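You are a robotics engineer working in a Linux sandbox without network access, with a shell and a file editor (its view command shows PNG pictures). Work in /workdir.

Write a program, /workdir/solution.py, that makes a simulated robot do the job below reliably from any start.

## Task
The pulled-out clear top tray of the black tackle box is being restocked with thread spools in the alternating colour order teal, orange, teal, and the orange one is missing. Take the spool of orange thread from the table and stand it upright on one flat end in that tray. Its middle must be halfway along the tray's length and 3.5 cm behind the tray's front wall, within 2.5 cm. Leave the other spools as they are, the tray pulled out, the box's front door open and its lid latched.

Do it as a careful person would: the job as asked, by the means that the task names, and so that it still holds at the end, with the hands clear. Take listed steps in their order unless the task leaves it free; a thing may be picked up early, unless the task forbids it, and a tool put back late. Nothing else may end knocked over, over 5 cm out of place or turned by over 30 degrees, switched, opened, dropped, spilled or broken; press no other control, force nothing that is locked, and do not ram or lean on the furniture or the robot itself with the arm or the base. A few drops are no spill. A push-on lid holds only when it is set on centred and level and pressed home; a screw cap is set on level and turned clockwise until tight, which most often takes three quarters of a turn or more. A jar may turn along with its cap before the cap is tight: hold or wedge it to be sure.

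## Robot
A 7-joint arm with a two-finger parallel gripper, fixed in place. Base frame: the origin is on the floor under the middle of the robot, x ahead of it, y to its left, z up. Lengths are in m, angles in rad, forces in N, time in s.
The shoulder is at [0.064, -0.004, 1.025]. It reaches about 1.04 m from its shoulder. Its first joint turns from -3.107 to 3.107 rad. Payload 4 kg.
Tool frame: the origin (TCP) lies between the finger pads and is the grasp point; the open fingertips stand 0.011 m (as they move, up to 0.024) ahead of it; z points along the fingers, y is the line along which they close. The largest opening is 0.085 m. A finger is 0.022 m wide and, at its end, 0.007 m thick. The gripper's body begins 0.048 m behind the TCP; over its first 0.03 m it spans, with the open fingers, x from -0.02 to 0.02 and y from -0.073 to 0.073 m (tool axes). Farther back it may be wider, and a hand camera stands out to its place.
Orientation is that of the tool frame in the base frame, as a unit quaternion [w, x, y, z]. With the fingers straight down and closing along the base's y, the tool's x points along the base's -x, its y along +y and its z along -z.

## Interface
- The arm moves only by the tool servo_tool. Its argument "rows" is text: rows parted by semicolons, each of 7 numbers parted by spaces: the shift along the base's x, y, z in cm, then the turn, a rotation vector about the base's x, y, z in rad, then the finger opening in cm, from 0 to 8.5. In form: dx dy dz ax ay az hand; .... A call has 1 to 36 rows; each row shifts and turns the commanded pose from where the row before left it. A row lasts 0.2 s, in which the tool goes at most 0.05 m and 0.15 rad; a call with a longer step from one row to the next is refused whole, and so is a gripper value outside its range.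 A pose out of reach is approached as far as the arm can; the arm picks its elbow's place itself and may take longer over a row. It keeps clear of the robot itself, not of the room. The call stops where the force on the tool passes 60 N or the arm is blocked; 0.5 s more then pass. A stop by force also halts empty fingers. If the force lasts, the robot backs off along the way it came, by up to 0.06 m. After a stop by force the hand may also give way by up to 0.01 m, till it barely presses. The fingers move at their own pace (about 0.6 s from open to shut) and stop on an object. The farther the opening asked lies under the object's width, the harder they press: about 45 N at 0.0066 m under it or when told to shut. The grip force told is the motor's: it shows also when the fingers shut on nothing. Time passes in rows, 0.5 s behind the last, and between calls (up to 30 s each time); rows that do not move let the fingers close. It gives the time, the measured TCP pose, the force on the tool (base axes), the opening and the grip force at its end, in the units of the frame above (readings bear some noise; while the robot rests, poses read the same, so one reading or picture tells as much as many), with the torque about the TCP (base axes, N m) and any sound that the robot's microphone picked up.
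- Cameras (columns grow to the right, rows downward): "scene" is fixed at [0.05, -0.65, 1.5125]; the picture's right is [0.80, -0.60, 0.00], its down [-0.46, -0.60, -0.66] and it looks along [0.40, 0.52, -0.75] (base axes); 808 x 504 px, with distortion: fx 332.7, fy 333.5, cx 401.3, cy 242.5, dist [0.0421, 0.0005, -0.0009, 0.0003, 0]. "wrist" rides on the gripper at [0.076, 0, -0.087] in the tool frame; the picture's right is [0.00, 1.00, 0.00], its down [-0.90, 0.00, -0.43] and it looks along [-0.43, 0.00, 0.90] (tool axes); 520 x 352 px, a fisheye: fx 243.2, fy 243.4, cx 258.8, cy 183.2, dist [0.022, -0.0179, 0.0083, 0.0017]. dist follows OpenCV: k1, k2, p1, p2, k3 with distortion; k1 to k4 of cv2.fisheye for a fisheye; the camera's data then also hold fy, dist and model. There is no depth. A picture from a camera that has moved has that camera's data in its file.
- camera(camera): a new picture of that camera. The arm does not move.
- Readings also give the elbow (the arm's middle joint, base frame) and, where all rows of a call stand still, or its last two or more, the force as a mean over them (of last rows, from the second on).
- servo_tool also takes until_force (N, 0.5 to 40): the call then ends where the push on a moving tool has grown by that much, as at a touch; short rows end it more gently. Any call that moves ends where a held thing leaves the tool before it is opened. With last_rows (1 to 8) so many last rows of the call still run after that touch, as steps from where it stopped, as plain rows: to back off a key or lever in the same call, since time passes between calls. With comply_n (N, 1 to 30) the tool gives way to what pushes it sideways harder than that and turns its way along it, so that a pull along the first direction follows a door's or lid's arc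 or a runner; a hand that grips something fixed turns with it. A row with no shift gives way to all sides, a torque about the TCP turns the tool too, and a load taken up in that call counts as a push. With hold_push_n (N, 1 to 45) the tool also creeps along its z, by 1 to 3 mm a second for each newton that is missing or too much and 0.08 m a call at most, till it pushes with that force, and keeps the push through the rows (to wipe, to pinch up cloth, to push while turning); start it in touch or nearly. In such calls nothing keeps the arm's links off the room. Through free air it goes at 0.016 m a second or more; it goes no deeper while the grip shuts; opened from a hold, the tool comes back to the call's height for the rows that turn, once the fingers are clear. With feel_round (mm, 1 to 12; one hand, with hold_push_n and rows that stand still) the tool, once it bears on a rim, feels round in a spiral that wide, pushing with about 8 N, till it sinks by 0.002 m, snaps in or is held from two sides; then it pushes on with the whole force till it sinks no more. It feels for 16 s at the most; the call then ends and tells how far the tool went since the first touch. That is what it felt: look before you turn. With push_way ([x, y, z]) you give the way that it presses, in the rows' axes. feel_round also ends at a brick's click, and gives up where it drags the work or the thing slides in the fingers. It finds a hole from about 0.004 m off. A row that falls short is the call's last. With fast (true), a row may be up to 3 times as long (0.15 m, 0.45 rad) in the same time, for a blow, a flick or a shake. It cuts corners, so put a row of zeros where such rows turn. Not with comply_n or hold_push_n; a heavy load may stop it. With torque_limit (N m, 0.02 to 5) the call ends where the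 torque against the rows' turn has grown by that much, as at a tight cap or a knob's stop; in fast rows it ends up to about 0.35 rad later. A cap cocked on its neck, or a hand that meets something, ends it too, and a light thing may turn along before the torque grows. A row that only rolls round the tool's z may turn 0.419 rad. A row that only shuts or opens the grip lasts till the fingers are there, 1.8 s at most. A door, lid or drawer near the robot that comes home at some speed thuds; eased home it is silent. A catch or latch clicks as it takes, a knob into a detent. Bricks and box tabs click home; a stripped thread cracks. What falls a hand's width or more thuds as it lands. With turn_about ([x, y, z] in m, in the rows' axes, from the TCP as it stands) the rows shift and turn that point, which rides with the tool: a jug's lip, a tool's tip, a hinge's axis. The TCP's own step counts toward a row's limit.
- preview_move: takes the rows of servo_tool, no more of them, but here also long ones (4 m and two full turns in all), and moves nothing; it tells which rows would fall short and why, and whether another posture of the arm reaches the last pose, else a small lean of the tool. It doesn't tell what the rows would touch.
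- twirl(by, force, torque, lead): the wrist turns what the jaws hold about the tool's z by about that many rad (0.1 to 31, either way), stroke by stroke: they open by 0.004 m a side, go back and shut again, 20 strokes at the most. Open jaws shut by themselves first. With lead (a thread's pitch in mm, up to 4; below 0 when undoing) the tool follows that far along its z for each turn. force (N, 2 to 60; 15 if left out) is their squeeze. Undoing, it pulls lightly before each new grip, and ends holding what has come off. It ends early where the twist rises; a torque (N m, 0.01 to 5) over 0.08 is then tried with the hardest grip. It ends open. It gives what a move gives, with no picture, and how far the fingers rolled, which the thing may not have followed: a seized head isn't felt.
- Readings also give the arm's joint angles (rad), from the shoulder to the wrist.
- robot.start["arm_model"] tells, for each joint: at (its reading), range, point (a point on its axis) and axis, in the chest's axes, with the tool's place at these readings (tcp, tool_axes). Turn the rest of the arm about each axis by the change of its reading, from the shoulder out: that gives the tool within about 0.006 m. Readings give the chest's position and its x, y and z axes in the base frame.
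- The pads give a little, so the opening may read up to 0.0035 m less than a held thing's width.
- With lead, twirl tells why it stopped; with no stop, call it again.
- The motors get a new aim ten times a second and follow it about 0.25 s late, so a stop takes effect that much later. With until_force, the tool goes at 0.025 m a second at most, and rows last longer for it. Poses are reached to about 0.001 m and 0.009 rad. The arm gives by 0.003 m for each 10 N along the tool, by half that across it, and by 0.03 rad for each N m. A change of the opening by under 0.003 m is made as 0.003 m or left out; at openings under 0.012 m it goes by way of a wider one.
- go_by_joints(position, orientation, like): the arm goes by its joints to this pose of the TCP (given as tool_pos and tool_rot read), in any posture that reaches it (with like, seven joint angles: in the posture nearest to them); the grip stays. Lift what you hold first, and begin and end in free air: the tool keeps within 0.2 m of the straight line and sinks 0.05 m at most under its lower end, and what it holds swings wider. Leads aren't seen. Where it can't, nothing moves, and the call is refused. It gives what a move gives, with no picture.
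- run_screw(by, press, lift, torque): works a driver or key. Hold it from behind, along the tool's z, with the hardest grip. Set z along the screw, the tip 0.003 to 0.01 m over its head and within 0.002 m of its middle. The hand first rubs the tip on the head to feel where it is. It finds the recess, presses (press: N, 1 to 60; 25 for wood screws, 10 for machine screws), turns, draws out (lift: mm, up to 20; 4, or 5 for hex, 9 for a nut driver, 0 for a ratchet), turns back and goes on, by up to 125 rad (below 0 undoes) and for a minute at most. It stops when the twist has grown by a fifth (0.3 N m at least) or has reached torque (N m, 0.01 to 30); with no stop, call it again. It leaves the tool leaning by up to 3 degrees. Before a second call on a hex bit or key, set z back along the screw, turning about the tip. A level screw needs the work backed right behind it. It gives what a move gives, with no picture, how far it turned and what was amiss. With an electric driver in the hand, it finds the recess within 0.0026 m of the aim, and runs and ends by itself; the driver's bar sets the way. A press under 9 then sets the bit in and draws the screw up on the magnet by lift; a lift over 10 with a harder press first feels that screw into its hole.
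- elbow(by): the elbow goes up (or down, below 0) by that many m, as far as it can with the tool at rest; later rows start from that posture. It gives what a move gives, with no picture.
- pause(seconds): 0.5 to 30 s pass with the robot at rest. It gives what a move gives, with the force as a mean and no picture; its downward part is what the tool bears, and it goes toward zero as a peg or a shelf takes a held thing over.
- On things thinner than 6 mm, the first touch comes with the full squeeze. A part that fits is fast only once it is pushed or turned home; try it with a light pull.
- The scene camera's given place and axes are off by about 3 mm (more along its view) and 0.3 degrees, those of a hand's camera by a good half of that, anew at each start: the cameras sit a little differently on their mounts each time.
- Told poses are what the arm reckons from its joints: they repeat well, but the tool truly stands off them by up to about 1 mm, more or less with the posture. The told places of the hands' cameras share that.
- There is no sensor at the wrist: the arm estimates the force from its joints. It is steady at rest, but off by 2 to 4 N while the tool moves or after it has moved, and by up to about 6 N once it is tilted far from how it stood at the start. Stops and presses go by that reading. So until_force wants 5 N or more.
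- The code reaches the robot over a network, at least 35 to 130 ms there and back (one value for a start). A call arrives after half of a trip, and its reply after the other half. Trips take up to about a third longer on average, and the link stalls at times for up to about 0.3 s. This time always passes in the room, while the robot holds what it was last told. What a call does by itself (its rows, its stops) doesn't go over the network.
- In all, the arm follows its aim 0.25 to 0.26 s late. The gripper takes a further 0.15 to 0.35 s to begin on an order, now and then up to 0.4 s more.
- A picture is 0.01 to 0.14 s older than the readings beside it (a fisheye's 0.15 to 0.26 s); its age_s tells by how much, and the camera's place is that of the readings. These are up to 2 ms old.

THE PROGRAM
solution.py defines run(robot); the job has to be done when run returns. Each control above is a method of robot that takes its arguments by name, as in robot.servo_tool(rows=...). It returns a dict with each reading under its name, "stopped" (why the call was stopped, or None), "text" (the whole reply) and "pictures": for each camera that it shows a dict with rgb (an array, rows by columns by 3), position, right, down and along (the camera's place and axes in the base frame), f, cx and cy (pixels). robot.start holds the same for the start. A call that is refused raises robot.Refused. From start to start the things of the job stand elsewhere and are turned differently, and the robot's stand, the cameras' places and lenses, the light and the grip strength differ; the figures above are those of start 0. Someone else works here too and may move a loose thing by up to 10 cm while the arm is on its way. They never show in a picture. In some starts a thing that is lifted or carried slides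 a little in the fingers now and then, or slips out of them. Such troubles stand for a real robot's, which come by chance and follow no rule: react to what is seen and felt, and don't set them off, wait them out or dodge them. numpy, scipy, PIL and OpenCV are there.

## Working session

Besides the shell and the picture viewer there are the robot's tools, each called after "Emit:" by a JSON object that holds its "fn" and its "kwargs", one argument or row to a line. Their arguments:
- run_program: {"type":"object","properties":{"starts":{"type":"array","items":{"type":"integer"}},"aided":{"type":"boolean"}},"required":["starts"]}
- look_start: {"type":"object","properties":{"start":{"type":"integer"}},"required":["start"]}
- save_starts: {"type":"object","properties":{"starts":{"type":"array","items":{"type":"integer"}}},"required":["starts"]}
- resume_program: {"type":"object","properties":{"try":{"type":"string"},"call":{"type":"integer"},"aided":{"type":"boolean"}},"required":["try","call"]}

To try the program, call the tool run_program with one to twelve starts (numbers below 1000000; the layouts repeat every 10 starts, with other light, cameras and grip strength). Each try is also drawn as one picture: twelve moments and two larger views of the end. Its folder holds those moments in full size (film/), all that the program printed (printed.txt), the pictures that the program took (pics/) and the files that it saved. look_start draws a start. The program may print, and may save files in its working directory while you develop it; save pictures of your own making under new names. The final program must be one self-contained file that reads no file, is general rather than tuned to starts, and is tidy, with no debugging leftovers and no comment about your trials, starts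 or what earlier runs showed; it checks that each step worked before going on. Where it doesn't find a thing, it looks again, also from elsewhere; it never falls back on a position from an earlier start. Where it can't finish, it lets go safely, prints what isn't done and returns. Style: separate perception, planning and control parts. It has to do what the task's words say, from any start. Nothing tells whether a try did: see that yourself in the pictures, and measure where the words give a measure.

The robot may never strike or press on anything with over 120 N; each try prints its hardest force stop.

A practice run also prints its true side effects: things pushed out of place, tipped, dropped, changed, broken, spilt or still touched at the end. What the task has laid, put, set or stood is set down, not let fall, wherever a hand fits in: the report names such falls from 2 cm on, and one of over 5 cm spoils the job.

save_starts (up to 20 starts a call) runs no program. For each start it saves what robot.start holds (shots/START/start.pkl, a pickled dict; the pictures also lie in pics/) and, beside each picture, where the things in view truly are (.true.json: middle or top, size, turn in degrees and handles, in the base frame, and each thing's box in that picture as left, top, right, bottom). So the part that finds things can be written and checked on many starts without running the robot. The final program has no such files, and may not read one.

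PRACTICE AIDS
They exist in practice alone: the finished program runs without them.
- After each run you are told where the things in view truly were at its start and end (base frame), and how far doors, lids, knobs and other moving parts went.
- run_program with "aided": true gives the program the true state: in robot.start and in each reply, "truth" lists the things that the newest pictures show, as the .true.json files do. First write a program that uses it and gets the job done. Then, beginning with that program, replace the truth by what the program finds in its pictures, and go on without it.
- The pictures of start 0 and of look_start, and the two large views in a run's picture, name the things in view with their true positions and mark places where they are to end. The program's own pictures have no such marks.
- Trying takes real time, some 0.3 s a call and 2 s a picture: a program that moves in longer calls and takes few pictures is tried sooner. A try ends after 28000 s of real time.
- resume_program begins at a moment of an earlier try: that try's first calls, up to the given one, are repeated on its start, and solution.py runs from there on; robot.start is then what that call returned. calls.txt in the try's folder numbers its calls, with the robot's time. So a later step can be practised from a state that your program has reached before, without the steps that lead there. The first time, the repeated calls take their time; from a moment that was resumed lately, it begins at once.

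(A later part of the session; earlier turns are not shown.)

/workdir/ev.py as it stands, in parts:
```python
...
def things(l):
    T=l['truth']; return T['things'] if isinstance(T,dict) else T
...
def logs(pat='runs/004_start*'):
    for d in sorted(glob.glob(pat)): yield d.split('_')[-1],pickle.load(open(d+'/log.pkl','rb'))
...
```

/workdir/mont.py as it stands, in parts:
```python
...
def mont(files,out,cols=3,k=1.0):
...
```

View /workdir/pics/a.png

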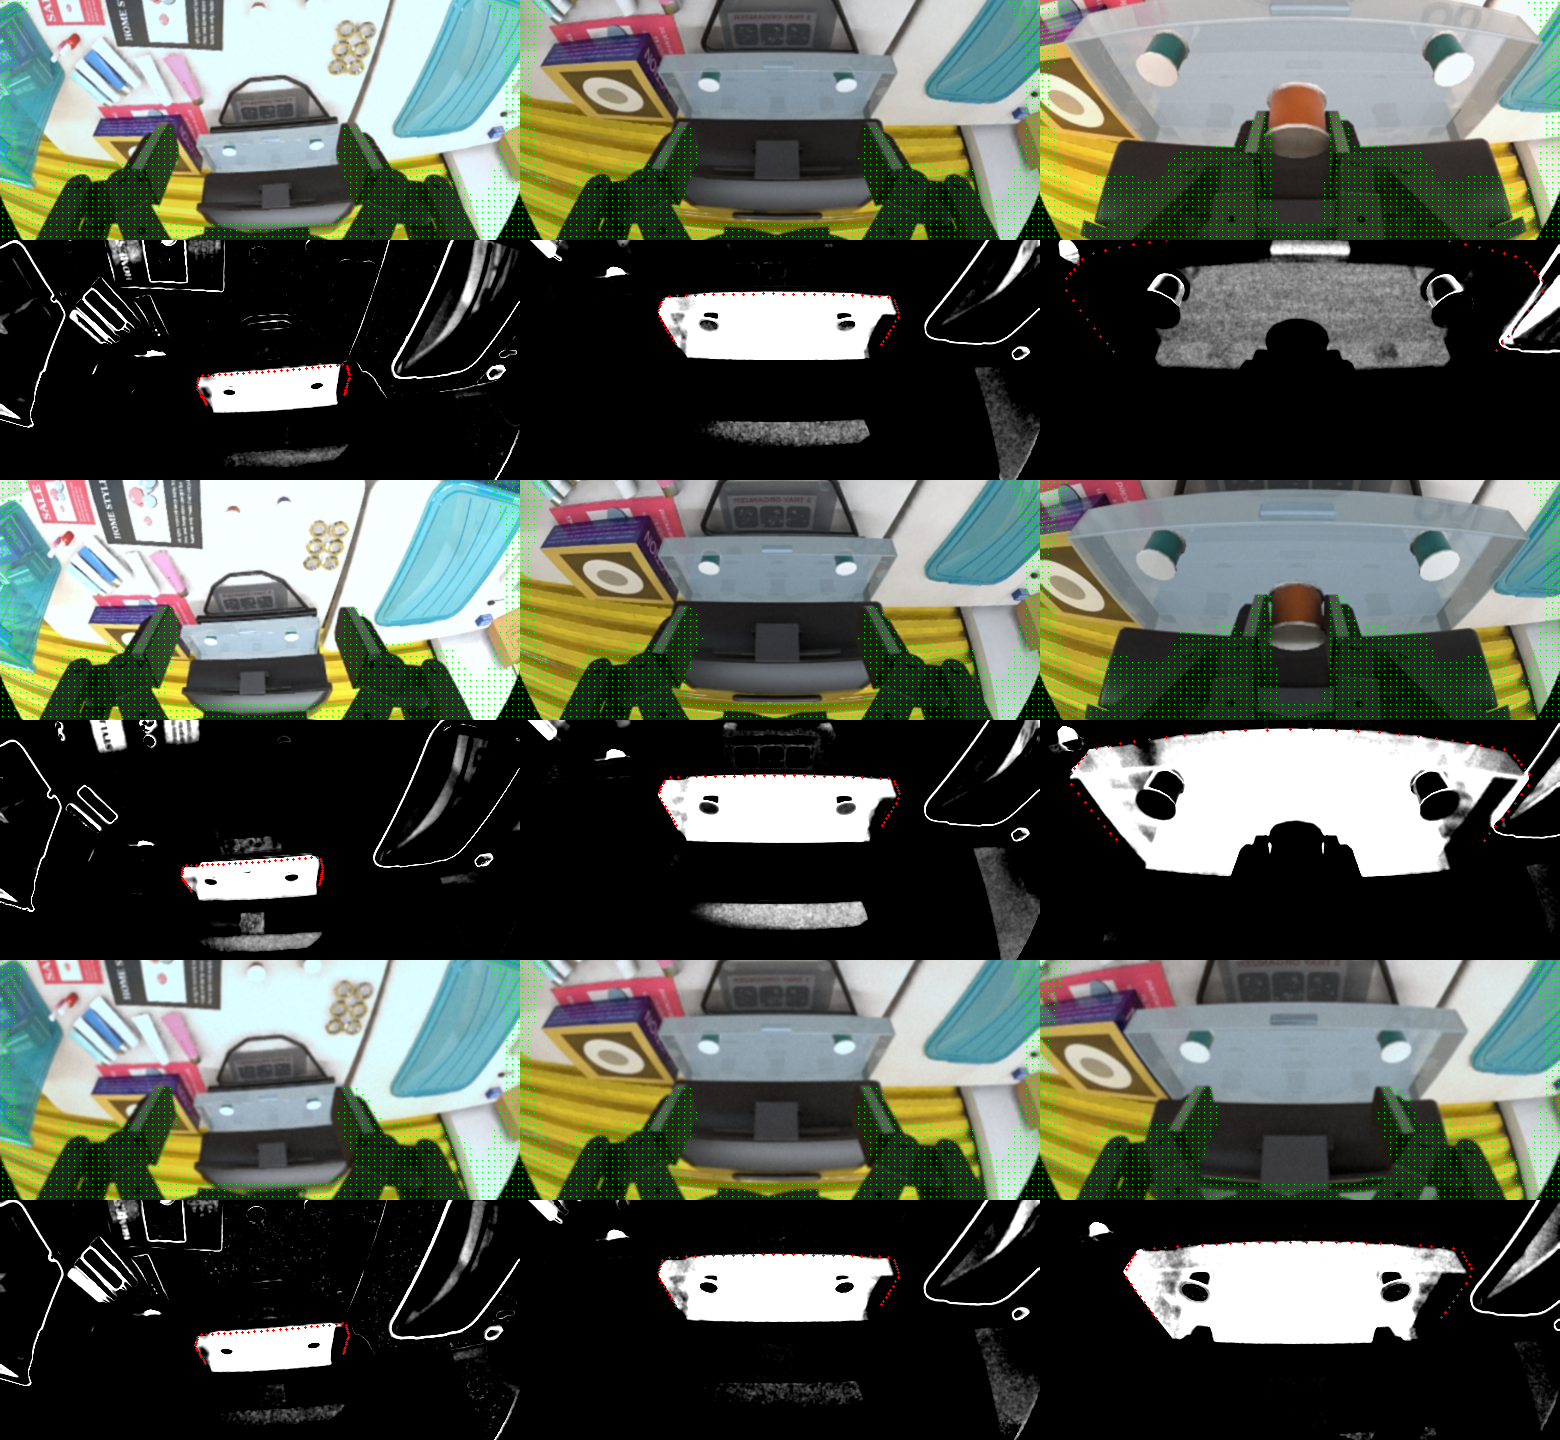

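```bash
cd /workdir && ls -la && cat solution.py
```

```text
total 72
drwxr-xr-x  6 agent agent  4096 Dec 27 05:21 .
drwxr-xr-x 22 root  root   4096 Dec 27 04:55 ..
-rw-r--r--  1 agent agent  4285 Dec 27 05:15 aided1.py
-rw-r--r--  1 agent agent  1305 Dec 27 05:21 ev.py
-rw-r--r--  1 agent agent  1153 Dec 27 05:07 lib.py
-rw-r--r--  1 agent agent   852 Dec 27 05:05 mont.py
drwxr-xr-x  2 agent agent  4096 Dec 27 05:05 pics
drwxr-xr-x 19 agent agent  4096 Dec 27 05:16 runs
drwxr-xr-x 22 agent agent  4096 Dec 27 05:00 shots
-rw-r--r--  1 agent agent 21741 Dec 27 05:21 solution.py
drwxr-xr-x  3 agent agent  4096 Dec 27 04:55 start0
-rw-r--r--  1 agent agent   439 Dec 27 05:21 t.py
"""Stand the orange thread spool in the pulled-out top tray of the tackle box.

The tray and the spool are found by fitting their known shapes to colour maps of the pictures.
The hand leans away from the box, so that its body stays clear of the lid's latch. The spool is
looked at again before every step; a spool that was moved or fell is found and taken anew, and
one that lies on its side is first stood up on the table.
"""
from dataclasses import dataclass, replace
from functools import cached_property
from itertools import product

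import cv2
import numpy as np
from scipy.ndimage import map_coordinates
from scipy.optimize import least_squares, minimize
from scipy.spatial.transform import Rotation

UP = np.array([0.0, 0.0, 1.0])
DEG = np.pi / 180

# The spool: two white flanges with the thread between them.
FLANGE_RADIUS = 0.0157
THREAD_RADIUS = 0.0137
SPOOL_HALF_HEIGHT = 0.013
THREAD_HALF_HEIGHT = 0.0113

# The tray's frame starts in the middle of its floor: u into the box, v along the tray, w up.
TRAY_FRONT = -0.077
TRAY_WALL = 0.003
TRAY_HALF_LENGTH = 0.168
TRAY_RIM = 0.030
TRAY_OVER_TABLE = 0.110
GOAL_BEHIND_WALL = 0.035
GOAL_TOLERANCE = 0.015

# The hand.
WIDE_OPEN = 0.085
SHUT = 0.0
PAD_HALF_WIDTH = 0.011
WORK_LEAN = 25 * DEG


class Trouble(Exception):
    """A step did not work; the job looks again and starts over."""


# ======================================================================================
# Geometry
# ======================================================================================

def unit(vector):
    return vector / np.linalg.norm(vector, axis=-1, keepdims=True)


def level(heading):
    """The horizontal unit vector of a heading."""
    return np.array([np.cos(heading), np.sin(heading), 0.0])


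def heading_of(vector):
    return float(np.arctan2(vector[1], vector[0]))


def wrapped(angle):
    return (angle + np.pi) % (2 * np.pi) - np.pi


def ramp(values, zero_at, one_at):
    return np.clip((values - zero_at) / (one_at - zero_at), 0, 1)


@dataclass(frozen=True, eq=False)
class Pose:
    """A pose of the tool whose fingers close along a level line.

    With a positive lean the fingers point from straight down towards the heading.
    """
    position: np.ndarray
    heading: float
    lean: float

    @cached_property
    def axes(self):
        return Rotation.from_euler("ZY", [self.heading, np.pi - self.lean]).as_matrix()

    def shifted(self, shift):
        return replace(self, position=self.position + shift)

    def drawn_back(self, rise):
        """The pose that lies `rise` higher, backwards along the fingers."""
        return self.shifted(-self.axes[:, 2] * rise / np.cos(self.lean))

    def steps_to(self, other, length, angle):
        """Evenly spaced poses up to `other`, at most `length` and `angle` apart."""
        shift = other.position - self.position
        turn, tilt = other.heading - self.heading, other.lean - self.lean
        count = max(1, int(np.ceil(max(np.linalg.norm(shift) / length, np.hypot(turn, tilt) / angle))))
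        return [Pose(self.position + t * shift, self.heading + t * turn, self.lean + t * tilt)
                for t in np.arange(1, count + 1) / count]


@dataclass(frozen=True, eq=False)
class Boxes:
    """A set of oriented boxes."""
    centres: np.ndarray
    halves: np.ndarray
    axes: np.ndarray

    @staticmethod
    def spanning(spans):
        """Boxes from rows of (x0, x1, y0, y1, z0, z1)."""
        spans = np.array(spans, float).reshape(-1, 3, 2)
        halves = np.abs(spans[..., 1] - spans[..., 0]) / 2
        return Boxes(spans.mean(axis=2), halves, np.tile(np.eye(3), (len(spans), 1, 1)))

    def __add__(self, other):
        return Boxes(np.vstack([self.centres, other.centres]), np.vstack([self.halves, other.halves]),
                     np.vstack([self.axes, other.axes]))

    def placed(self, frame):
        return Boxes(frame.position + self.centres @ frame.axes.T, self.halves, frame.axes @ self.axes)

    def gap(self, other):
        """The least gap to another set along the separating axes; negative where they overlap."""
        mine, theirs = np.broadcast_arrays(self.axes.swapaxes(1, 2)[:, None], other.axes.swapaxes(1, 2)[None])
        crossed = np.cross(mine[:, :, :, None], theirs[:, :, None]).reshape(*mine.shape[:2], 9, 3)
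        normals = np.concatenate([mine, theirs, crossed], axis=2)
        lengths = np.linalg.norm(normals, axis=-1)
        offsets = other.centres[None] - self.centres[:, None]
        gaps = (np.abs(normals @ offsets[..., None])
                - np.abs(normals @ mine.swapaxes(2, 3)) @ self.halves[:, None, :, None]
                - np.abs(normals @ theirs.swapaxes(2, 3)) @ other.halves[None, :, :, None])[..., 0]
        return np.where(lengths > 1e-4, gaps / np.maximum(lengths, 1e-4), -np.inf).max(axis=2).min()

    def hide(self, eye, points):
        """For each point, whether a box lies between it and the eye."""
        hidden = np.zeros(len(points), bool)
        for centre, half, axes in zip(self.centres, self.halves, self.axes):
            start, way = (eye - centre) @ axes, (points - eye) @ axes + 1e-12
            first, second = (-half - start) / way, (half - start) / way
            enters, leaves = np.minimum(first, second).max(axis=1), np.maximum(first, second).min(axis=1)
            hidden |= (enters < leaves) & (enters > 0) & (enters < 1)
        return hidden


def fingertip_reach(opening):
    """How far the fingertips stand ahead of the TCP; the fingers swing on an arc."""
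    return np.sqrt(0.057 ** 2 - (opening / 2 - 0.005) ** 2) - 0.0325


def gripper_boxes(opening):
    """The fingers and the palm in the tool frame."""
    tip, inner = fingertip_reach(opening), opening / 2
    spans = [(-0.04, 0.04, -0.04, 0.04, -0.14, -0.08), (-0.02, 0.02, -0.04, 0.04, -0.08, -0.05)]
    for side in (-1, 1):
        spans += [(-PAD_HALF_WIDTH, PAD_HALF_WIDTH, side * inner, side * (inner + 0.008), tip - 0.038, tip),
                  (-0.014, 0.014, side * inner, side * (inner + 0.02), tip - 0.05, tip - 0.033),
                  (-0.02, 0.02, side * (inner - 0.006), side * (inner + 0.03), tip - 0.062, tip - 0.045),
                  (-0.02, 0.02, side * inner / 2, side * 0.073, -0.1, tip - 0.062)]
    return Boxes.spanning(spans)


def hand_boxes(opening):
    """The gripper with its camera, the block opposite the camera, and the wrist."""
    return gripper_boxes(opening) + Boxes.spanning([(0.04, 0.095, -0.015, 0.015, -0.115, -0.082),
                                                    (-0.059, -0.038, -0.018, 0.018, -0.12, -0.078),
                                                    (0.04, 0.085, -0.047, 0.047, -0.175, -0.14),
                                                    (-0.045, 0.045, -0.045, 0.045, -0.35, -0.14)])


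@dataclass(frozen=True, eq=False)
class Spool:
    """A spool's middle and axis, and how well they match the pictures (0 to 1)."""
    centre: np.ndarray
    axis: np.ndarray
    match: float = 0.0

    @property
    def tilt(self):
        return float(np.arccos(min(1.0, abs(self.axis[2]))))

    @property
    def bottom(self):
        return self.centre[2] - SPOOL_HALF_HEIGHT * np.cos(self.tilt) - FLANGE_RADIUS * np.sin(self.tilt)

    @property
    def boxes(self):
        axes = Rotation.align_vectors([self.axis], [UP])[0].as_matrix()
        return Boxes(self.centre[None], np.array([[FLANGE_RADIUS, FLANGE_RADIUS, SPOOL_HALF_HEIGHT]]), axes[None])

    def placed(self, frame):
        return Spool(frame.position + frame.axes @ self.centre, frame.axes @ self.axis, self.match)

    def seen_from(self, frame):
        return Spool((self.centre - frame.position) @ frame.axes, self.axis @ frame.axes, self.match)


@dataclass(frozen=True, eq=False)
class Tray:
    """The top tray's frame, and how well it matches the pictures (0 to 1)."""
    position: np.ndarray
    heading: float
    match: float = 0.0

    @cached_property
    def axes(self):
        return Rotation.from_euler("Z", self.heading).as_matrix()

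    def point(self, u, v, w):
        return self.position + self.axes @ np.array([u, v, w])

    def local(self, point):
        return (point - self.position) @ self.axes

    def is_under(self, point):
        u, v, w = self.local(point)
        return TRAY_FRONT < u < -TRAY_FRONT and abs(v) < TRAY_HALF_LENGTH and w > 0

    @property
    def goal(self):
        """Where the middle of the spool's foot belongs."""
        return self.point(TRAY_FRONT + TRAY_WALL + GOAL_BEHIND_WALL, 0, 0)

    @property
    def table_height(self):
        return self.position[2] - TRAY_OVER_TABLE

    @cached_property
    def walls(self):
        """The tray's walls and handle, and the tackle box with its lid and latch."""
        half, front = TRAY_HALF_LENGTH, TRAY_FRONT
        return Boxes.spanning([(front, front + TRAY_WALL, -half, half, -TRAY_WALL, TRAY_RIM),
                               (front, -front, -half, -half + TRAY_WALL, -TRAY_WALL, TRAY_RIM),
                               (front, -front, half - TRAY_WALL, half, -TRAY_WALL, TRAY_RIM),
                               (front - 0.01, front, -0.025, 0.025, 0.012, 0.026),
                               (0.027, 0.23, -0.195, 0.195, -TRAY_OVER_TABLE, 0.2),
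                               (0.013, 0.23, -0.205, 0.205, 0.115, 0.145),
                               (0.002, 0.03, -0.03, 0.03, 0.085, 0.148)]).placed(self)

    @cached_property
    def solids(self):
        """The walls together with the tray's floor."""
        floor = (TRAY_FRONT, -TRAY_FRONT, -TRAY_HALF_LENGTH, TRAY_HALF_LENGTH, -TRAY_WALL, 0)
        return self.walls + Boxes.spanning([floor]).placed(self)


# ======================================================================================
# Perception
# ======================================================================================

class View:
    """A picture with its camera, the boxes that block its sight, and its colour maps."""

    def __init__(self, picture, blockers):
        self.blockers = blockers
        self.position = np.array(picture["position"], float)
        self.axes = np.array([picture["right"], picture["down"], picture["along"]], float).T
        self.focal = np.array([picture["f"], picture["fy"]], float)
        self.middle = np.array([picture["cx"], picture["cy"]], float)
        self.dist = np.array(picture["dist"], float)
        self.fisheye = picture["model"] == "fisheye"
        self.raw = cv2.GaussianBlur(np.asarray(picture["rgb"], np.float32), (0, 0), 0.6)
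        self.size = np.array(self.raw.shape[1::-1])

    def project(self, points):
        local = (points - self.position) @ self.axes
        off_axis = np.hypot(local[..., 0], local[..., 1]) + 1e-12
        angle = np.arctan2(off_axis, local[..., 2])
        if self.fisheye:
            angle = np.minimum(angle, 1.5)
            radius = angle * np.polyval([*self.dist[::-1], 1], angle ** 2)
        else:
            radius = np.tan(np.minimum(angle, 1.2))
            radius = radius * np.polyval([*self.dist[[4, 1, 0]], 1], radius ** 2)
        return self.middle + self.focal * local[..., :2] * (radius / off_axis)[..., None]

    def rays(self, pixels):
        plane = ((np.asarray(pixels, float) - self.middle) / self.focal).reshape(-1, 1, 2)
        undistort = cv2.fisheye.undistortPoints if self.fisheye else cv2.undistortPoints
        plane = undistort(plane, np.eye(3), self.dist).reshape(-1, 2)
        return unit(np.column_stack([plane, np.ones(len(plane))]) @ self.axes.T)

    def at_height(self, pixel, height):
        """The point of that height which shows at a pixel, or None."""
        ray = self.rays([pixel])[0]
        distance = (height - self.position[2]) / min(ray[2], -1e-6)
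        return self.position + distance * ray if 0 < distance < 2 else None

    def shows(self, points):
        pixels = self.project(points)
        inside = np.all((pixels > 1) & (pixels < self.size - 2), axis=1)
        inside &= unit(points - self.position) @ self.axes[:, 2] > np.cos(1.0)
        return inside & ~self.blockers.hide(self.position, points)

    def sample(self, image, points):
        pixels = self.project(points)
        return map_coordinates(image, [pixels[..., 1], pixels[..., 0]], order=1)

    @cached_property
    def colour(self):
        """The picture, balanced so that its commonest pale colour is neutral."""
        pixels = self.raw[::2, ::2].reshape(-1, 3)
        pixels = pixels[(pixels.max(axis=1) > 60) & (pixels.max(axis=1) < 245)]
        cast = np.ones(3, np.float32)
        for palest in (0.3, 0.2, 0.12):
            balanced = pixels / cast
            pale = pixels[balanced.min(axis=1) > (1 - palest) * balanced.max(axis=1)]
            pale = pale[pale[:, 0] > 0.95 * pale[:, 2]]
            if len(pale) > 200:
                cast = np.median(pale / pale.mean(axis=1, keepdims=True), axis=0)
        return self.raw / cast + 1e-3

    @cached_property
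    def orange(self):
        """How much of each pixel is orange thread."""
        red, green, blue = cv2.split(self.colour)
        chroma = np.maximum(red - blue, 1e-3)
        hue = (green - blue) / chroma
        chroma = chroma * ramp(hue, 0.04, 0.14) * ramp(hue, 0.58, 0.48)
        near = np.ones((7, 7), np.uint8)
        peak = cv2.dilate(chroma, near)
        vivid = ramp(cv2.dilate(chroma / np.maximum(red, 40), near), 0.2, 0.32) * ramp(peak, 14, 24)
        return vivid * ramp(chroma / np.maximum(peak, 1), 0.2, 0.7)

    @cached_property
    def frosted(self):
        """How much each pixel looks like the tray's bluish clear plastic."""
        red, green, blue = cv2.split(cv2.GaussianBlur(self.colour, (0, 0), 0.6))
        tint = (blue - red) / blue
        unclipped = ramp(self.raw.max(axis=2), 253, 248)
        return ramp(tint, 0.04, 0.11) * ramp(tint, 0.38, 0.3) * ramp(green, 60, 85) * unclipped \
            * ramp((green - red) / blue, -0.02, 0.02)


def blobs(image, least_area):
    """The area and the middle pixel of each patch of a colour map, the largest first."""
    count, _, stats, middles = cv2.connectedComponentsWithStats((image > 0.5).astype(np.uint8))
    found = [(stats[i, cv2.CC_STAT_AREA], middles[i]) for i in range(1, count)]
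    return sorted((blob for blob in found if blob[0] >= least_area), key=lambda blob: -blob[0])


def tray_outline():
    """Points on the outline of the tray as seen from its front, and their outward directions."""
    half = TRAY_HALF_LENGTH
    rows = [(TRAY_FRONT, v, -TRAY_WALL, -0.7, 0, -0.7) for v in np.linspace(-0.95 * half, 0.95 * half, 24)]
    for side in (-1, 1):
        rows += [(TRAY_FRONT, side * half, w, 0, side * 1.3, 0) for w in np.linspace(0.003, TRAY_RIM - 0.005, 5)]
        rows += [(u, side * half, TRAY_RIM, 0, side * 0.8, 0.6) for u in np.linspace(TRAY_FRONT + 0.006, 0, 8)]
    return np.hsplit(np.array(rows), 2)


TRAY_OUTLINE, TRAY_OUTWARD = tray_outline()


def tray_points(poses, local):
    """The tray's own points for rows of (x, y, z, heading)."""
    return poses[:, None, :3] + local @ Rotation.from_euler("Z", poses[:, 3:]).as_matrix().swapaxes(1, 2)


def outline_contrast(view, poses, margin):
    """For each pose and outline point, by how much the inside is more tray-like than the outside."""
    inside, outside = (view.sample(view.frosted, tray_points(poses, TRAY_OUTLINE + sign * margin * TRAY_OUTWARD))
                       for sign in (-1, 1))
    return inside - outside


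def tray_match(views, tray, margins=(0.006,)):
    """A function of (x, y, z, heading) near `tray` that tells how well its outline matches."""
    outline = tray.position + TRAY_OUTLINE @ tray.axes.T
    shown = [view.shows(outline + 0.006 * TRAY_OUTWARD @ tray.axes.T) & view.shows(outline) for view in views]
    count = len(margins) * max(np.sum(shown), 0.6 * np.size(shown))
    return lambda pose: sum(outline_contrast(view, pose[None], margin)[0, mask].sum()
                            for view, mask in zip(views, shown) for margin in margins) / count


def refine_tray(views, tray):
    pose = np.array([*tray.position, tray.heading])
    for margin in (0.016, 0.008, 0.004):
        match = tray_match(views, Tray(pose[:3], pose[3]), (margin, margin / 2, margin / 4))
        simplex = pose + np.vstack([np.zeros(4), np.diag([margin, margin, margin, 5 * margin])])
        pose = minimize(lambda p: -match(p), pose, method="Nelder-Mead",
                        options={"initial_simplex": simplex, "xatol": 2e-4, "fatol": 1e-3}).x
    tray = Tray(pose[:3], pose[3])
    return replace(tray, match=tray_match(views, tray)(pose))


def find_tray(view):
    """The best match of the tray anywhere in a view, or None."""
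    found = []
    for _, pixel in blobs(cv2.erode(view.frosted, np.ones((5, 5), np.uint8)), 200)[:3]:
        middles = [view.at_height(pixel, height) for height in np.arange(0.5, view.position[2] - 0.08, 0.015)]
        poses = np.array([[*(middle + du * level(heading) + dv * level(heading + np.pi / 2)), heading]
                          for middle in middles if middle is not None
                          for heading in heading_of(middle - view.position) + np.arange(-45, 46, 7.5) * DEG
                          for du, dv in product((-0.02, 0, 0.02, 0.04), np.arange(-0.08, 0.081, 0.02))])
        if len(poses):
            best = poses[np.argmax(outline_contrast(view, poses, 0.014).sum(axis=1))]
            found.append(refine_tray([view], Tray(best[:3], best[3])))
    return max(found, key=lambda tray: tray.match, default=None)


class Patch:
    """The unhidden pixels of a view around a point, to compare a spool with."""

    def __init__(self, view, point, solids):
        self.eye = view.position
        distance = np.linalg.norm(point - self.eye)
        radius = 0.034 * view.focal[0] / distance / (1 if view.fisheye else unit(point - self.eye) @ view.axes[:, 2])
        stride = max(1, int(radius / 22))
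        offsets = np.array(list(product(np.arange(-radius, radius, stride), repeat=2)))
        pixels = np.round(view.project(point) + offsets[np.hypot(*offsets.T) < radius]).astype(int)
        pixels = pixels[np.all((pixels >= 0) & (pixels < view.size), axis=1)]
        rays = view.rays(pixels) if len(pixels) else np.zeros((0, 3))
        fronts = self.eye + rays * (distance - FLANGE_RADIUS)
        shown = view.shows(fronts) & ~solids.hide(self.eye, fronts)
        self.rays, self.seen = rays[shown], view.orange[pixels[shown, 1], pixels[shown, 0]]
        self.pixel_size = distance / view.focal[0]

    def thread_depth(self, centre, axis):
        """How far each ray lies inside the visible band of thread, in m; negative outside."""
        offset = self.eye - centre
        along = self.rays @ axis
        slant = np.sqrt(np.maximum(1 - along ** 2, 1e-4))
        nearest = -(self.rays @ offset - along * (offset @ axis)) / slant ** 2
        miss = np.abs(self.rays @ np.cross(axis, offset)) / slant
        depth = THREAD_RADIUS - miss
        for radius in (FLANGE_RADIUS, THREAD_RADIUS):
            entry = nearest - np.sqrt(np.maximum(radius ** 2 - miss ** 2, 0)) / slant
            depth = np.minimum(depth, (THREAD_HALF_HEIGHT - np.abs(offset @ axis + entry * along)) * slant)
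        return depth

    def misfit(self, centre, axis, blur):
        return 0.5 + 0.5 * np.tanh(self.thread_depth(centre, axis) / (blur + self.pixel_size)) - self.seen

    def match(self, spool):
        """The overlap of the expected and the seen thread, as a share of their union."""
        depth = self.thread_depth(spool.centre, spool.axis)
        expected = ramp(depth, -self.pixel_size, self.pixel_size)
        seen = self.seen * (depth > -0.012)
        return np.minimum(expected, seen).sum() / max(np.maximum(expected, seen).sum(), 1)


def fit_spool(views, guess, solids, axes=None, slack=(0.05, 0.05, 0.01)):
    """The spool near `guess` that fits all views best; `slack` is how uncertain the guess is."""
    patches = [Patch(view, guess, solids) for view in views]
    weights = [1 / np.sqrt(max(patch.seen.sum(), 5)) for patch in patches]
    if axes is None:
        axes = [UP] + [level(heading) for heading in np.arange(0, 180, 45) * DEG]

    def misfit(state, blur):
        parts = [weight * patch.misfit(state[:3], unit(state[3:]), blur) for patch, weight in zip(patches, weights)]
        return np.concatenate([*parts, 0.03 * (state[:3] - guess) / slack, 0.03 * (state[3:] - first_axis)])

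    fits = []
    for first_axis in axes:
        state = np.array([*guess, *first_axis])
        for blur in (0.002, 0.0):
            fit = least_squares(misfit, state, args=(blur,), x_scale=[0.01] * 3 + [0.5] * 3, ftol=1e-3, max_nfev=20)
            state = fit.x
        fits.append((fit.cost, Spool(state[:3], unit(state[3:]))))
    spool = min(fits, key=lambda fit: fit[0])[1]
    return replace(spool, match=min(patch.match(spool) for patch in patches))


def spool_sightings(view, tray):
    """Spools that would explain the orange patches of one view, on the table or in the tray."""
    found = []
    for (area, pixel), floor in product(blobs(view.orange, 8), (tray.table_height, tray.position[2])):
        point = view.at_height(pixel, floor + SPOOL_HALF_HEIGHT)
        if point is None or not 0.3 < np.hypot(*point[:2]) < 1.0:
            continue
        away = level(heading_of(point - view.position))
        size = area * (np.linalg.norm(point - view.position) / view.focal[0]) ** 2
        rests = tray.is_under(point) or floor == tray.table_height
        if rests and 0.4e-4 < size < 16e-4 and not tray.solids.hide(view.position, (point + 0.01 * UP)[None])[0]:
            found.append(fit_spool([view], point + 0.008 * away, tray.solids, slack=(0.05, 0.05, 0.001)))
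    return found
```

```bash
cd /workdir && cat ev.py lib.py mont.py && cat aided1.py && cat t.py
```

```text
import glob,pickle,time,sys,numpy as np,cv2
import solution as S
from solution import *
def things(l):
    T=l['truth']; return T['things'] if isinstance(T,dict) else T
def pose_of(l):
    q=l['tool_rot']; R=Rotation.from_quat([*q[1:],q[0]]).as_matrix()
    return Pose(np.array(l['tool_pos']),heading_of(np.cross(R[:,1],UP)),np.arctan2(-R[2,0],-R[2,2]))
def view(l):
    cam,p=list(l['pictures'].items())[0]
    return View(p,(gripper_boxes if cam=='wrist' else hand_boxes)(l['opening']).placed(pose_of(l)))
def true_tray(l):
    t=[t for t in things(l) if 'compart' in t['name']][0]; return Tray(np.array(t['top']),np.radians(t['yaw']+90))
def logs(pat='runs/004_start*'):
    for d in sorted(glob.glob(pat)): yield d.split('_')[-1],pickle.load(open(d+'/log.pkl','rb'))
from mont import mont
def show(v,m=None,pts=None,mask=False):
    im=np.clip(v.colour[...,::-1],0,255).astype(np.uint8).copy() if m is None else cv2.cvtColor((m*255).astype(np.uint8),cv2.COLOR_GRAY2BGR)
    if mask:
        px=np.array(list(product(range(2,v.size[0],6),range(2,v.size[1],6))))
        hid=~v.shows(v.position+0.3*v.rays(px))
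        for p in px[hid]: im[p[1],p[0]]=(0,255,0)
    if pts is not None:
        for u in v.project(pts): cv2.circle(im,tuple(np.round(u).astype(int).tolist()),1,(0,0,255),-1)
    return im
import pickle,numpy as np,cv2
from scipy.spatial.transform import Rotation as Rot
def proj(p,P):
    P=np.asarray(P,float).reshape(-1,3)
    A=np.array([p['right'],p['down'],p['along']]); q=(P-p['position'])@A.T
    K=np.array([[p['f'],0,p['cx']],[0,p['fy'],p['cy']],[0,0,1]])
    if p['model']=='fisheye':
        r=np.hypot(q[:,0],q[:,1])+1e-12; th=np.arctan2(r,q[:,2]); k=p['dist']
        d=th*(1+k[0]*th**2+k[1]*th**4+k[2]*th**6+k[3]*th**8)
        return np.c_[p['f']*d*q[:,0]/r+p['cx'],p['fy']*d*q[:,1]/r+p['cy']]
    return cv2.projectPoints(q,np.zeros(3),np.zeros(3),K,np.array(p['dist']))[0].reshape(-1,2)
def zoom(p,box,k,lines=(),gain=1):
    x0,y0,x1,y1=box
    im=cv2.resize(np.ascontiguousarray(p['rgb'][y0:y1,x0:x1,::-1]),None,fx=k,fy=k,interpolation=cv2.INTER_CUBIC)
    im=np.clip(im*float(gain),0,255).astype(np.uint8)
    for L in lines:
        for u in proj(p,L):
            cv2.circle(im,(int(round((u[0]-x0+.5)*k-.5)),int(round((u[1]-y0+.5)*k-.5))),1,(0,0,255),-1)
    return im
def seg(a,b,n=25): return np.linspace(a,b,n)
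def circ(c,r,n=30):
    t=np.linspace(0,2*np.pi,n); return np.array(c)+r*np.c_[np.cos(t),np.sin(t),0*t]
import sys,glob,cv2,numpy as np
def mont(files,out,cols=3,k=1.0):
    ims=[]
    for f in files:
        i=cv2.imread(f) if isinstance(f,str) else f
        if k!=1: i=cv2.resize(i,None,fx=k,fy=k,interpolation=cv2.INTER_CUBIC if k>1 else cv2.INTER_AREA)
        if isinstance(f,str): cv2.putText(i,f.split('/')[-3][-10:]+' '+f.split('/')[-1][:3],(4,14),0,0.5,(0,255,0),1)
        ims.append(i)
    h=max(i.shape[0] for i in ims); w=max(i.shape[1] for i in ims)
    ims=[np.pad(i,((0,h-i.shape[0]),(0,w-i.shape[1]),(0,0))) for i in ims]
    while len(ims)%cols: ims.append(np.zeros_like(ims[0]))
    cv2.imwrite(out,np.vstack([np.hstack(ims[i:i+cols]) for i in range(0,len(ims),cols)]))
if __name__=='__main__':
    mont(sorted(glob.glob(sys.argv[1])),sys.argv[2],int(sys.argv[3]) if len(sys.argv)>3 else 3,float(sys.argv[4]) if len(sys.argv)>4 else 1)
import pickle
import numpy as np
from scipy.spatial.transform import Rotation as Rot
UP=np.array([0,0,1.])
def rot_of(q): return Rot.from_quat([q[1],q[2],q[3],q[0]])
def hand(heading, lean):
    return Rot.from_euler('z',heading)*Rot.from_euler('y',np.pi-lean)
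def run(robot):
    st={'r':robot.start,'p':np.array(robot.start['tool_pos']),'R':rot_of(robot.start['tool_rot'])}
    log=[]; out=open('moves.txt','w')
    def note(r,reset):
        st['r']=r
        if reset or r['stopped']: st['p']=np.array(r['tool_pos']); st['R']=rot_of(r['tool_rot'])
        print(np.round(st['p'],4),'->',r['tool_pos'],r['stopped'],r['ft_force'],r['opening'],r['gripper_force'],r['time'],r['joint angles'],file=out)
    def move(p,R,op,step=0.04,**kw):
        d=np.array(p)-st['p']; w=(R*st['R'].inv()).as_rotvec()
        n=int(max(1,np.ceil(np.linalg.norm(d)/step),np.ceil(np.linalg.norm(w)/0.12)))
        row=' '.join('%.4f'%v for v in [*(d/n*100),*(w/n),op*100])
        r=robot.servo_tool(rows=';'.join([row]*n),**kw); st['p']=np.array(p); st['R']=R; note(r,False)
        return r
    def pic(tag,c='wrist'):
        r=robot.camera(camera=c); log.append({**st['r'],**r,'tag':tag}); T=r['truth']
        return T['things'] if isinstance(T,dict) else T
    def spool(T,near):
        S=[t for t in T if 'spool' in t['name'] and np.hypot(t['centre'][0]-other[0],t['centre'][1]-other[1])>0.004 and t['centre'][2]<0.8]
        return min(S,key=lambda t:np.linalg.norm(np.array(t['centre'])-near)) if S else None
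    T=robot.start['truth']
    T=T['things'] if isinstance(T,dict) else T
    tray=[t for t in T if 'compartment' in t['name']][0]
    sp=np.array([t for t in T if 'spool' in t['name']][0]['centre']); other=sp+[-0.02,0.1,0]
    h=np.radians(tray['yaw']+90); f=np.array([np.cos(h),np.sin(h),0])
    goal=np.array(tray['top'])-0.04*f
    L=np.radians(25)
    side=np.sign(robot.start['joint angles'][6])
    like=np.array([-1.3*side,0.55,-2.0*side,2.1,0.8*side,1.1,2.2*side])
    move([*st['p'][:2],1.12],st['R'],0.085)
    R=hand(0,np.radians(20)); q=R.as_quat()
    try:
        note(robot.go_by_joints(position=[0.40,0,1.12],orientation=[q[3],*q[:3]],like=list(like)),True)
    except robot.Refused as e:
        print('refused',e)
        move([0.40,0,1.12],R,0.085)
    pic('survey'); pic('survey','scene')
    move([0.38,0,0.98],hand(0,L),0.085); pic('survey2')
    move(goal-0.17*f+0.19*UP,hand(h,np.radians(30)),0.085); pic('tray1')
    move(goal-0.07*f+0.12*UP,hand(h,L),0.085); pic('tray2')
    try:
      for attempt in range(3):
        move(goal-0.2*f+0.12*UP,hand(h,L),0.085)
        move(sp-0.10*f+0.13*UP,hand(h,L),0.085); s=spool(pic('spool1'),sp)
        if s is None or s['tilt']>10: print('lost',s); pic('lost','scene'); return
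        sp=np.array(s['centre'])
        for k in range(3):
            move(sp-0.03*f+0.06*UP,hand(h,L),0.07); s=spool(pic('spool2'),sp)
            moved=np.linalg.norm(s['centre']-sp)>0.004; sp=np.array(s['centre'])
            if moved: print('moved'); continue
            move(sp-0.0075*f+0.016*UP,hand(h,L),0.06,step=0.015); s=spool(pic('grasp'),sp)
            moved=np.linalg.norm(s['centre']-sp)>0.004; sp=np.array(s['centre'])
            if not moved: break
            print('moved late'); move(st['p']+0.05*UP,st['R'],0.06)
        move(st['p'],st['R'],0.0)
        off=st['p']-(sp-0.013*UP)
        r=move(st['p']+0.04*UP,st['R'],0.0,step=0.02)
        if r['opening']>0.02:
            pic('lifted')
            r=move(goal-0.08*f+0.05*UP+off,st['R'],0.0,step=0.03)
        if r['opening']>0.02: r=move(goal+0.05*UP+off,st['R'],0.0,step=0.03)
        if r['opening']>0.02:
            pic('hover')
            r=move(goal+0.012*UP+off,st['R'],0.0,step=0.015)
        if r['opening']>0.02: r=move(goal-0.008*UP+off,st['R'],0.0,step=0.002,until_force=5)
        if r['opening']<0.02:
            print('slip at',r['tool_pos'],r['time']); move([*st['p'][:2],0.97],st['R'],0.0); continue
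        print('touch',np.round(r['tool_pos']-(goal+off),4),r['ft_force'])
        move(st['p'],st['R'],0.055); pic('released')
        move(st['p']-0.03*f+0.07*UP,st['R'],0.055,step=0.02)
        move(goal-0.07*f+0.12*UP,hand(h,L),0.085); pic('final')
        break
    finally:
        pickle.dump(log,open('log.pkl','wb')); out.close()
from ev import *
ims=[]
for n,log in logs():
    if n not in('start2','start9','start0'): continue
    tt=true_tray(log[0]); V={}
    for l in log:
        if 'wrist' in l['pictures']: V.setdefault(l['tag'],view(l))
    for k in ('survey','tray1','hover' if 'hover' in V else 'tray2'):
        v=V[k]; ims.append(np.vstack([show(v,mask=True)[90:330],show(v,v.frosted,tt.position+TRAY_OUTLINE@tt.axes.T)[90:330]]))
mont(ims,'pics/a.png',3)
```

View /workdir/start0/pics/000_scene.png

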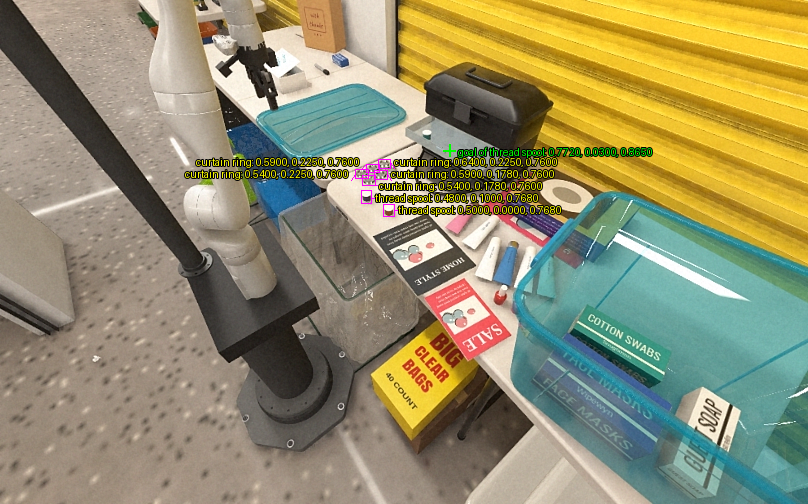

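```bash
cd /workdir && cat > t.py <<'E'
from ev import *
ims=[]
for n,log in logs():
    if n not in('start2','start9','start0','start4'): continue
    V={}
    for l in log:
        if 'wrist' in l['pictures']: V.setdefault(l['tag'],l)
    for k in ('survey','tray1','tray2'):
        ims.append(np.ascontiguousarray(V[k]['pictures']['wrist']['rgb'][...,::-1]))
mont(ims,'pics/a.png',3)
for n,log in logs():
    print(n,[l['tag'] for l in log])
l=log[0]
for t in things(l): print(t)
E
python3 t.py
```

```text
start0 ['survey', 'survey', 'survey2', 'tray1', 'tray2', 'spool1', 'spool2', 'spool2', 'spool2', 'grasp', 'lifted', 'hover', 'released', 'final']
start1 ['survey', 'survey', 'survey2', 'tray1', 'tray2', 'spool1', 'spool2', 'spool2', 'spool2', 'grasp', 'lifted', 'hover', 'released', 'final']
start11 ['survey', 'survey', 'survey2', 'tray1', 'tray2', 'spool1', 'spool2', 'grasp', 'lifted', 'spool1', 'spool2', 'grasp', 'lifted', 'hover', 'released', 'final']
start19 ['survey', 'survey', 'survey2', 'tray1', 'tray2', 'spool1', 'spool2', 'grasp', 'lifted', 'hover', 'released', 'final']
start2 ['survey', 'survey', 'survey2', 'tray1', 'tray2', 'spool1', 'spool2', 'grasp', 'lifted', 'hover', 'released', 'final']
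start3 ['survey', 'survey', 'survey2', 'tray1', 'tray2', 'spool1', 'spool2', 'grasp', 'lifted', 'hover', 'released', 'final']
start4 ['survey', 'survey', 'survey2', 'tray1', 'tray2', 'spool1', 'spool2', 'grasp', 'lifted', 'hover', 'released', 'final']
start5 ['survey', 'survey', 'survey2', 'tray1', 'tray2', 'spool1', 'spool2', 'spool2', 'grasp', 'lifted', 'hover', 'released', 'final']
start6 ['survey', 'survey', 'survey2', 'tray1', 'tray2', 'spool1', 'spool2', 'grasp', 'lifted', 'spool1', 'spool2', 'grasp', 'lifted', 'hover', 'released', 'final']
start7 ['survey', 'survey', 'survey2', 'tray1', 'tray2', 'spool1', 'spool2', 'spool2', 'grasp', 'lifted', 'hover', 'released', 'final']
start8 ['survey', 'survey', 'survey2', 'tray1', 'tray2', 'spool1', 'spool2', 'spool2', 'spool2', 'grasp', 'lifted', 'hover', 'released', 'final']
start9 ['survey', 'survey', 'survey2', 'tray1', 'tray2', 'spool1', 'spool2', 'grasp', 'lifted', 'spool1', 'lost']
{'name': 'thread spool', 'centre': [0.5, 0.0, 0.768], 'size': [0.032, 0.03, 0.026], 'yaw': -90.0, 'tilt': 0, 'foot_top_z': [0.755, 0.781]}
{'name': 'tackle box top tray compartment', 'top': [0.812, 0.035, 0.865], 'size': [0.32, 0.14], 'yaw': -83.0}
{'name': 'thread spool', 'centre': [0.48, 0.1, 0.768], 'size': [0.032, 0.03, 0.026], 'yaw': -90.0, 'tilt': 0, 'foot_top_z': [0.755, 0.781]}
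{'name': 'catalog', 'centre': [0.485, -0.19, 0.757], 'size': [0.25, 0.2, 0.004], 'yaw': -96.0, 'tilt': 0, 'foot_top_z': [0.755, 0.759]}
{'name': 'curtain ring', 'centre': [0.54, 0.178, 0.76], 'size': [0.046, 0.04, 0.01], 'yaw': -90.0, 'tilt': 0, 'foot_top_z': [0.755, 0.765]}
{'name': 'curtain ring', 'centre': [0.59, 0.178, 0.76], 'size': [0.046, 0.04, 0.01], 'yaw': -90.0, 'tilt': 0, 'foot_top_z': [0.755, 0.765]}
{'name': 'tackle box lid latch', 'centre': [0.822, 0.036, 0.979], 'handles': [[0.819, 0.036, 1.007]], 'moves': 'turns', 'axis': [0.12, -0.99, 0.0], 'pivot': [0.827, 0.037, 0.96], 'now': 0.0, 'shut_open': [0.0, 90.0]}
{'name': 'curtain ring', 'centre': [0.54, 0.225, 0.76], 'size': [0.046, 0.04, 0.01], 'yaw': -90.0, 'tilt': 0, 'foot_top_z': [0.755, 0.765]}
```

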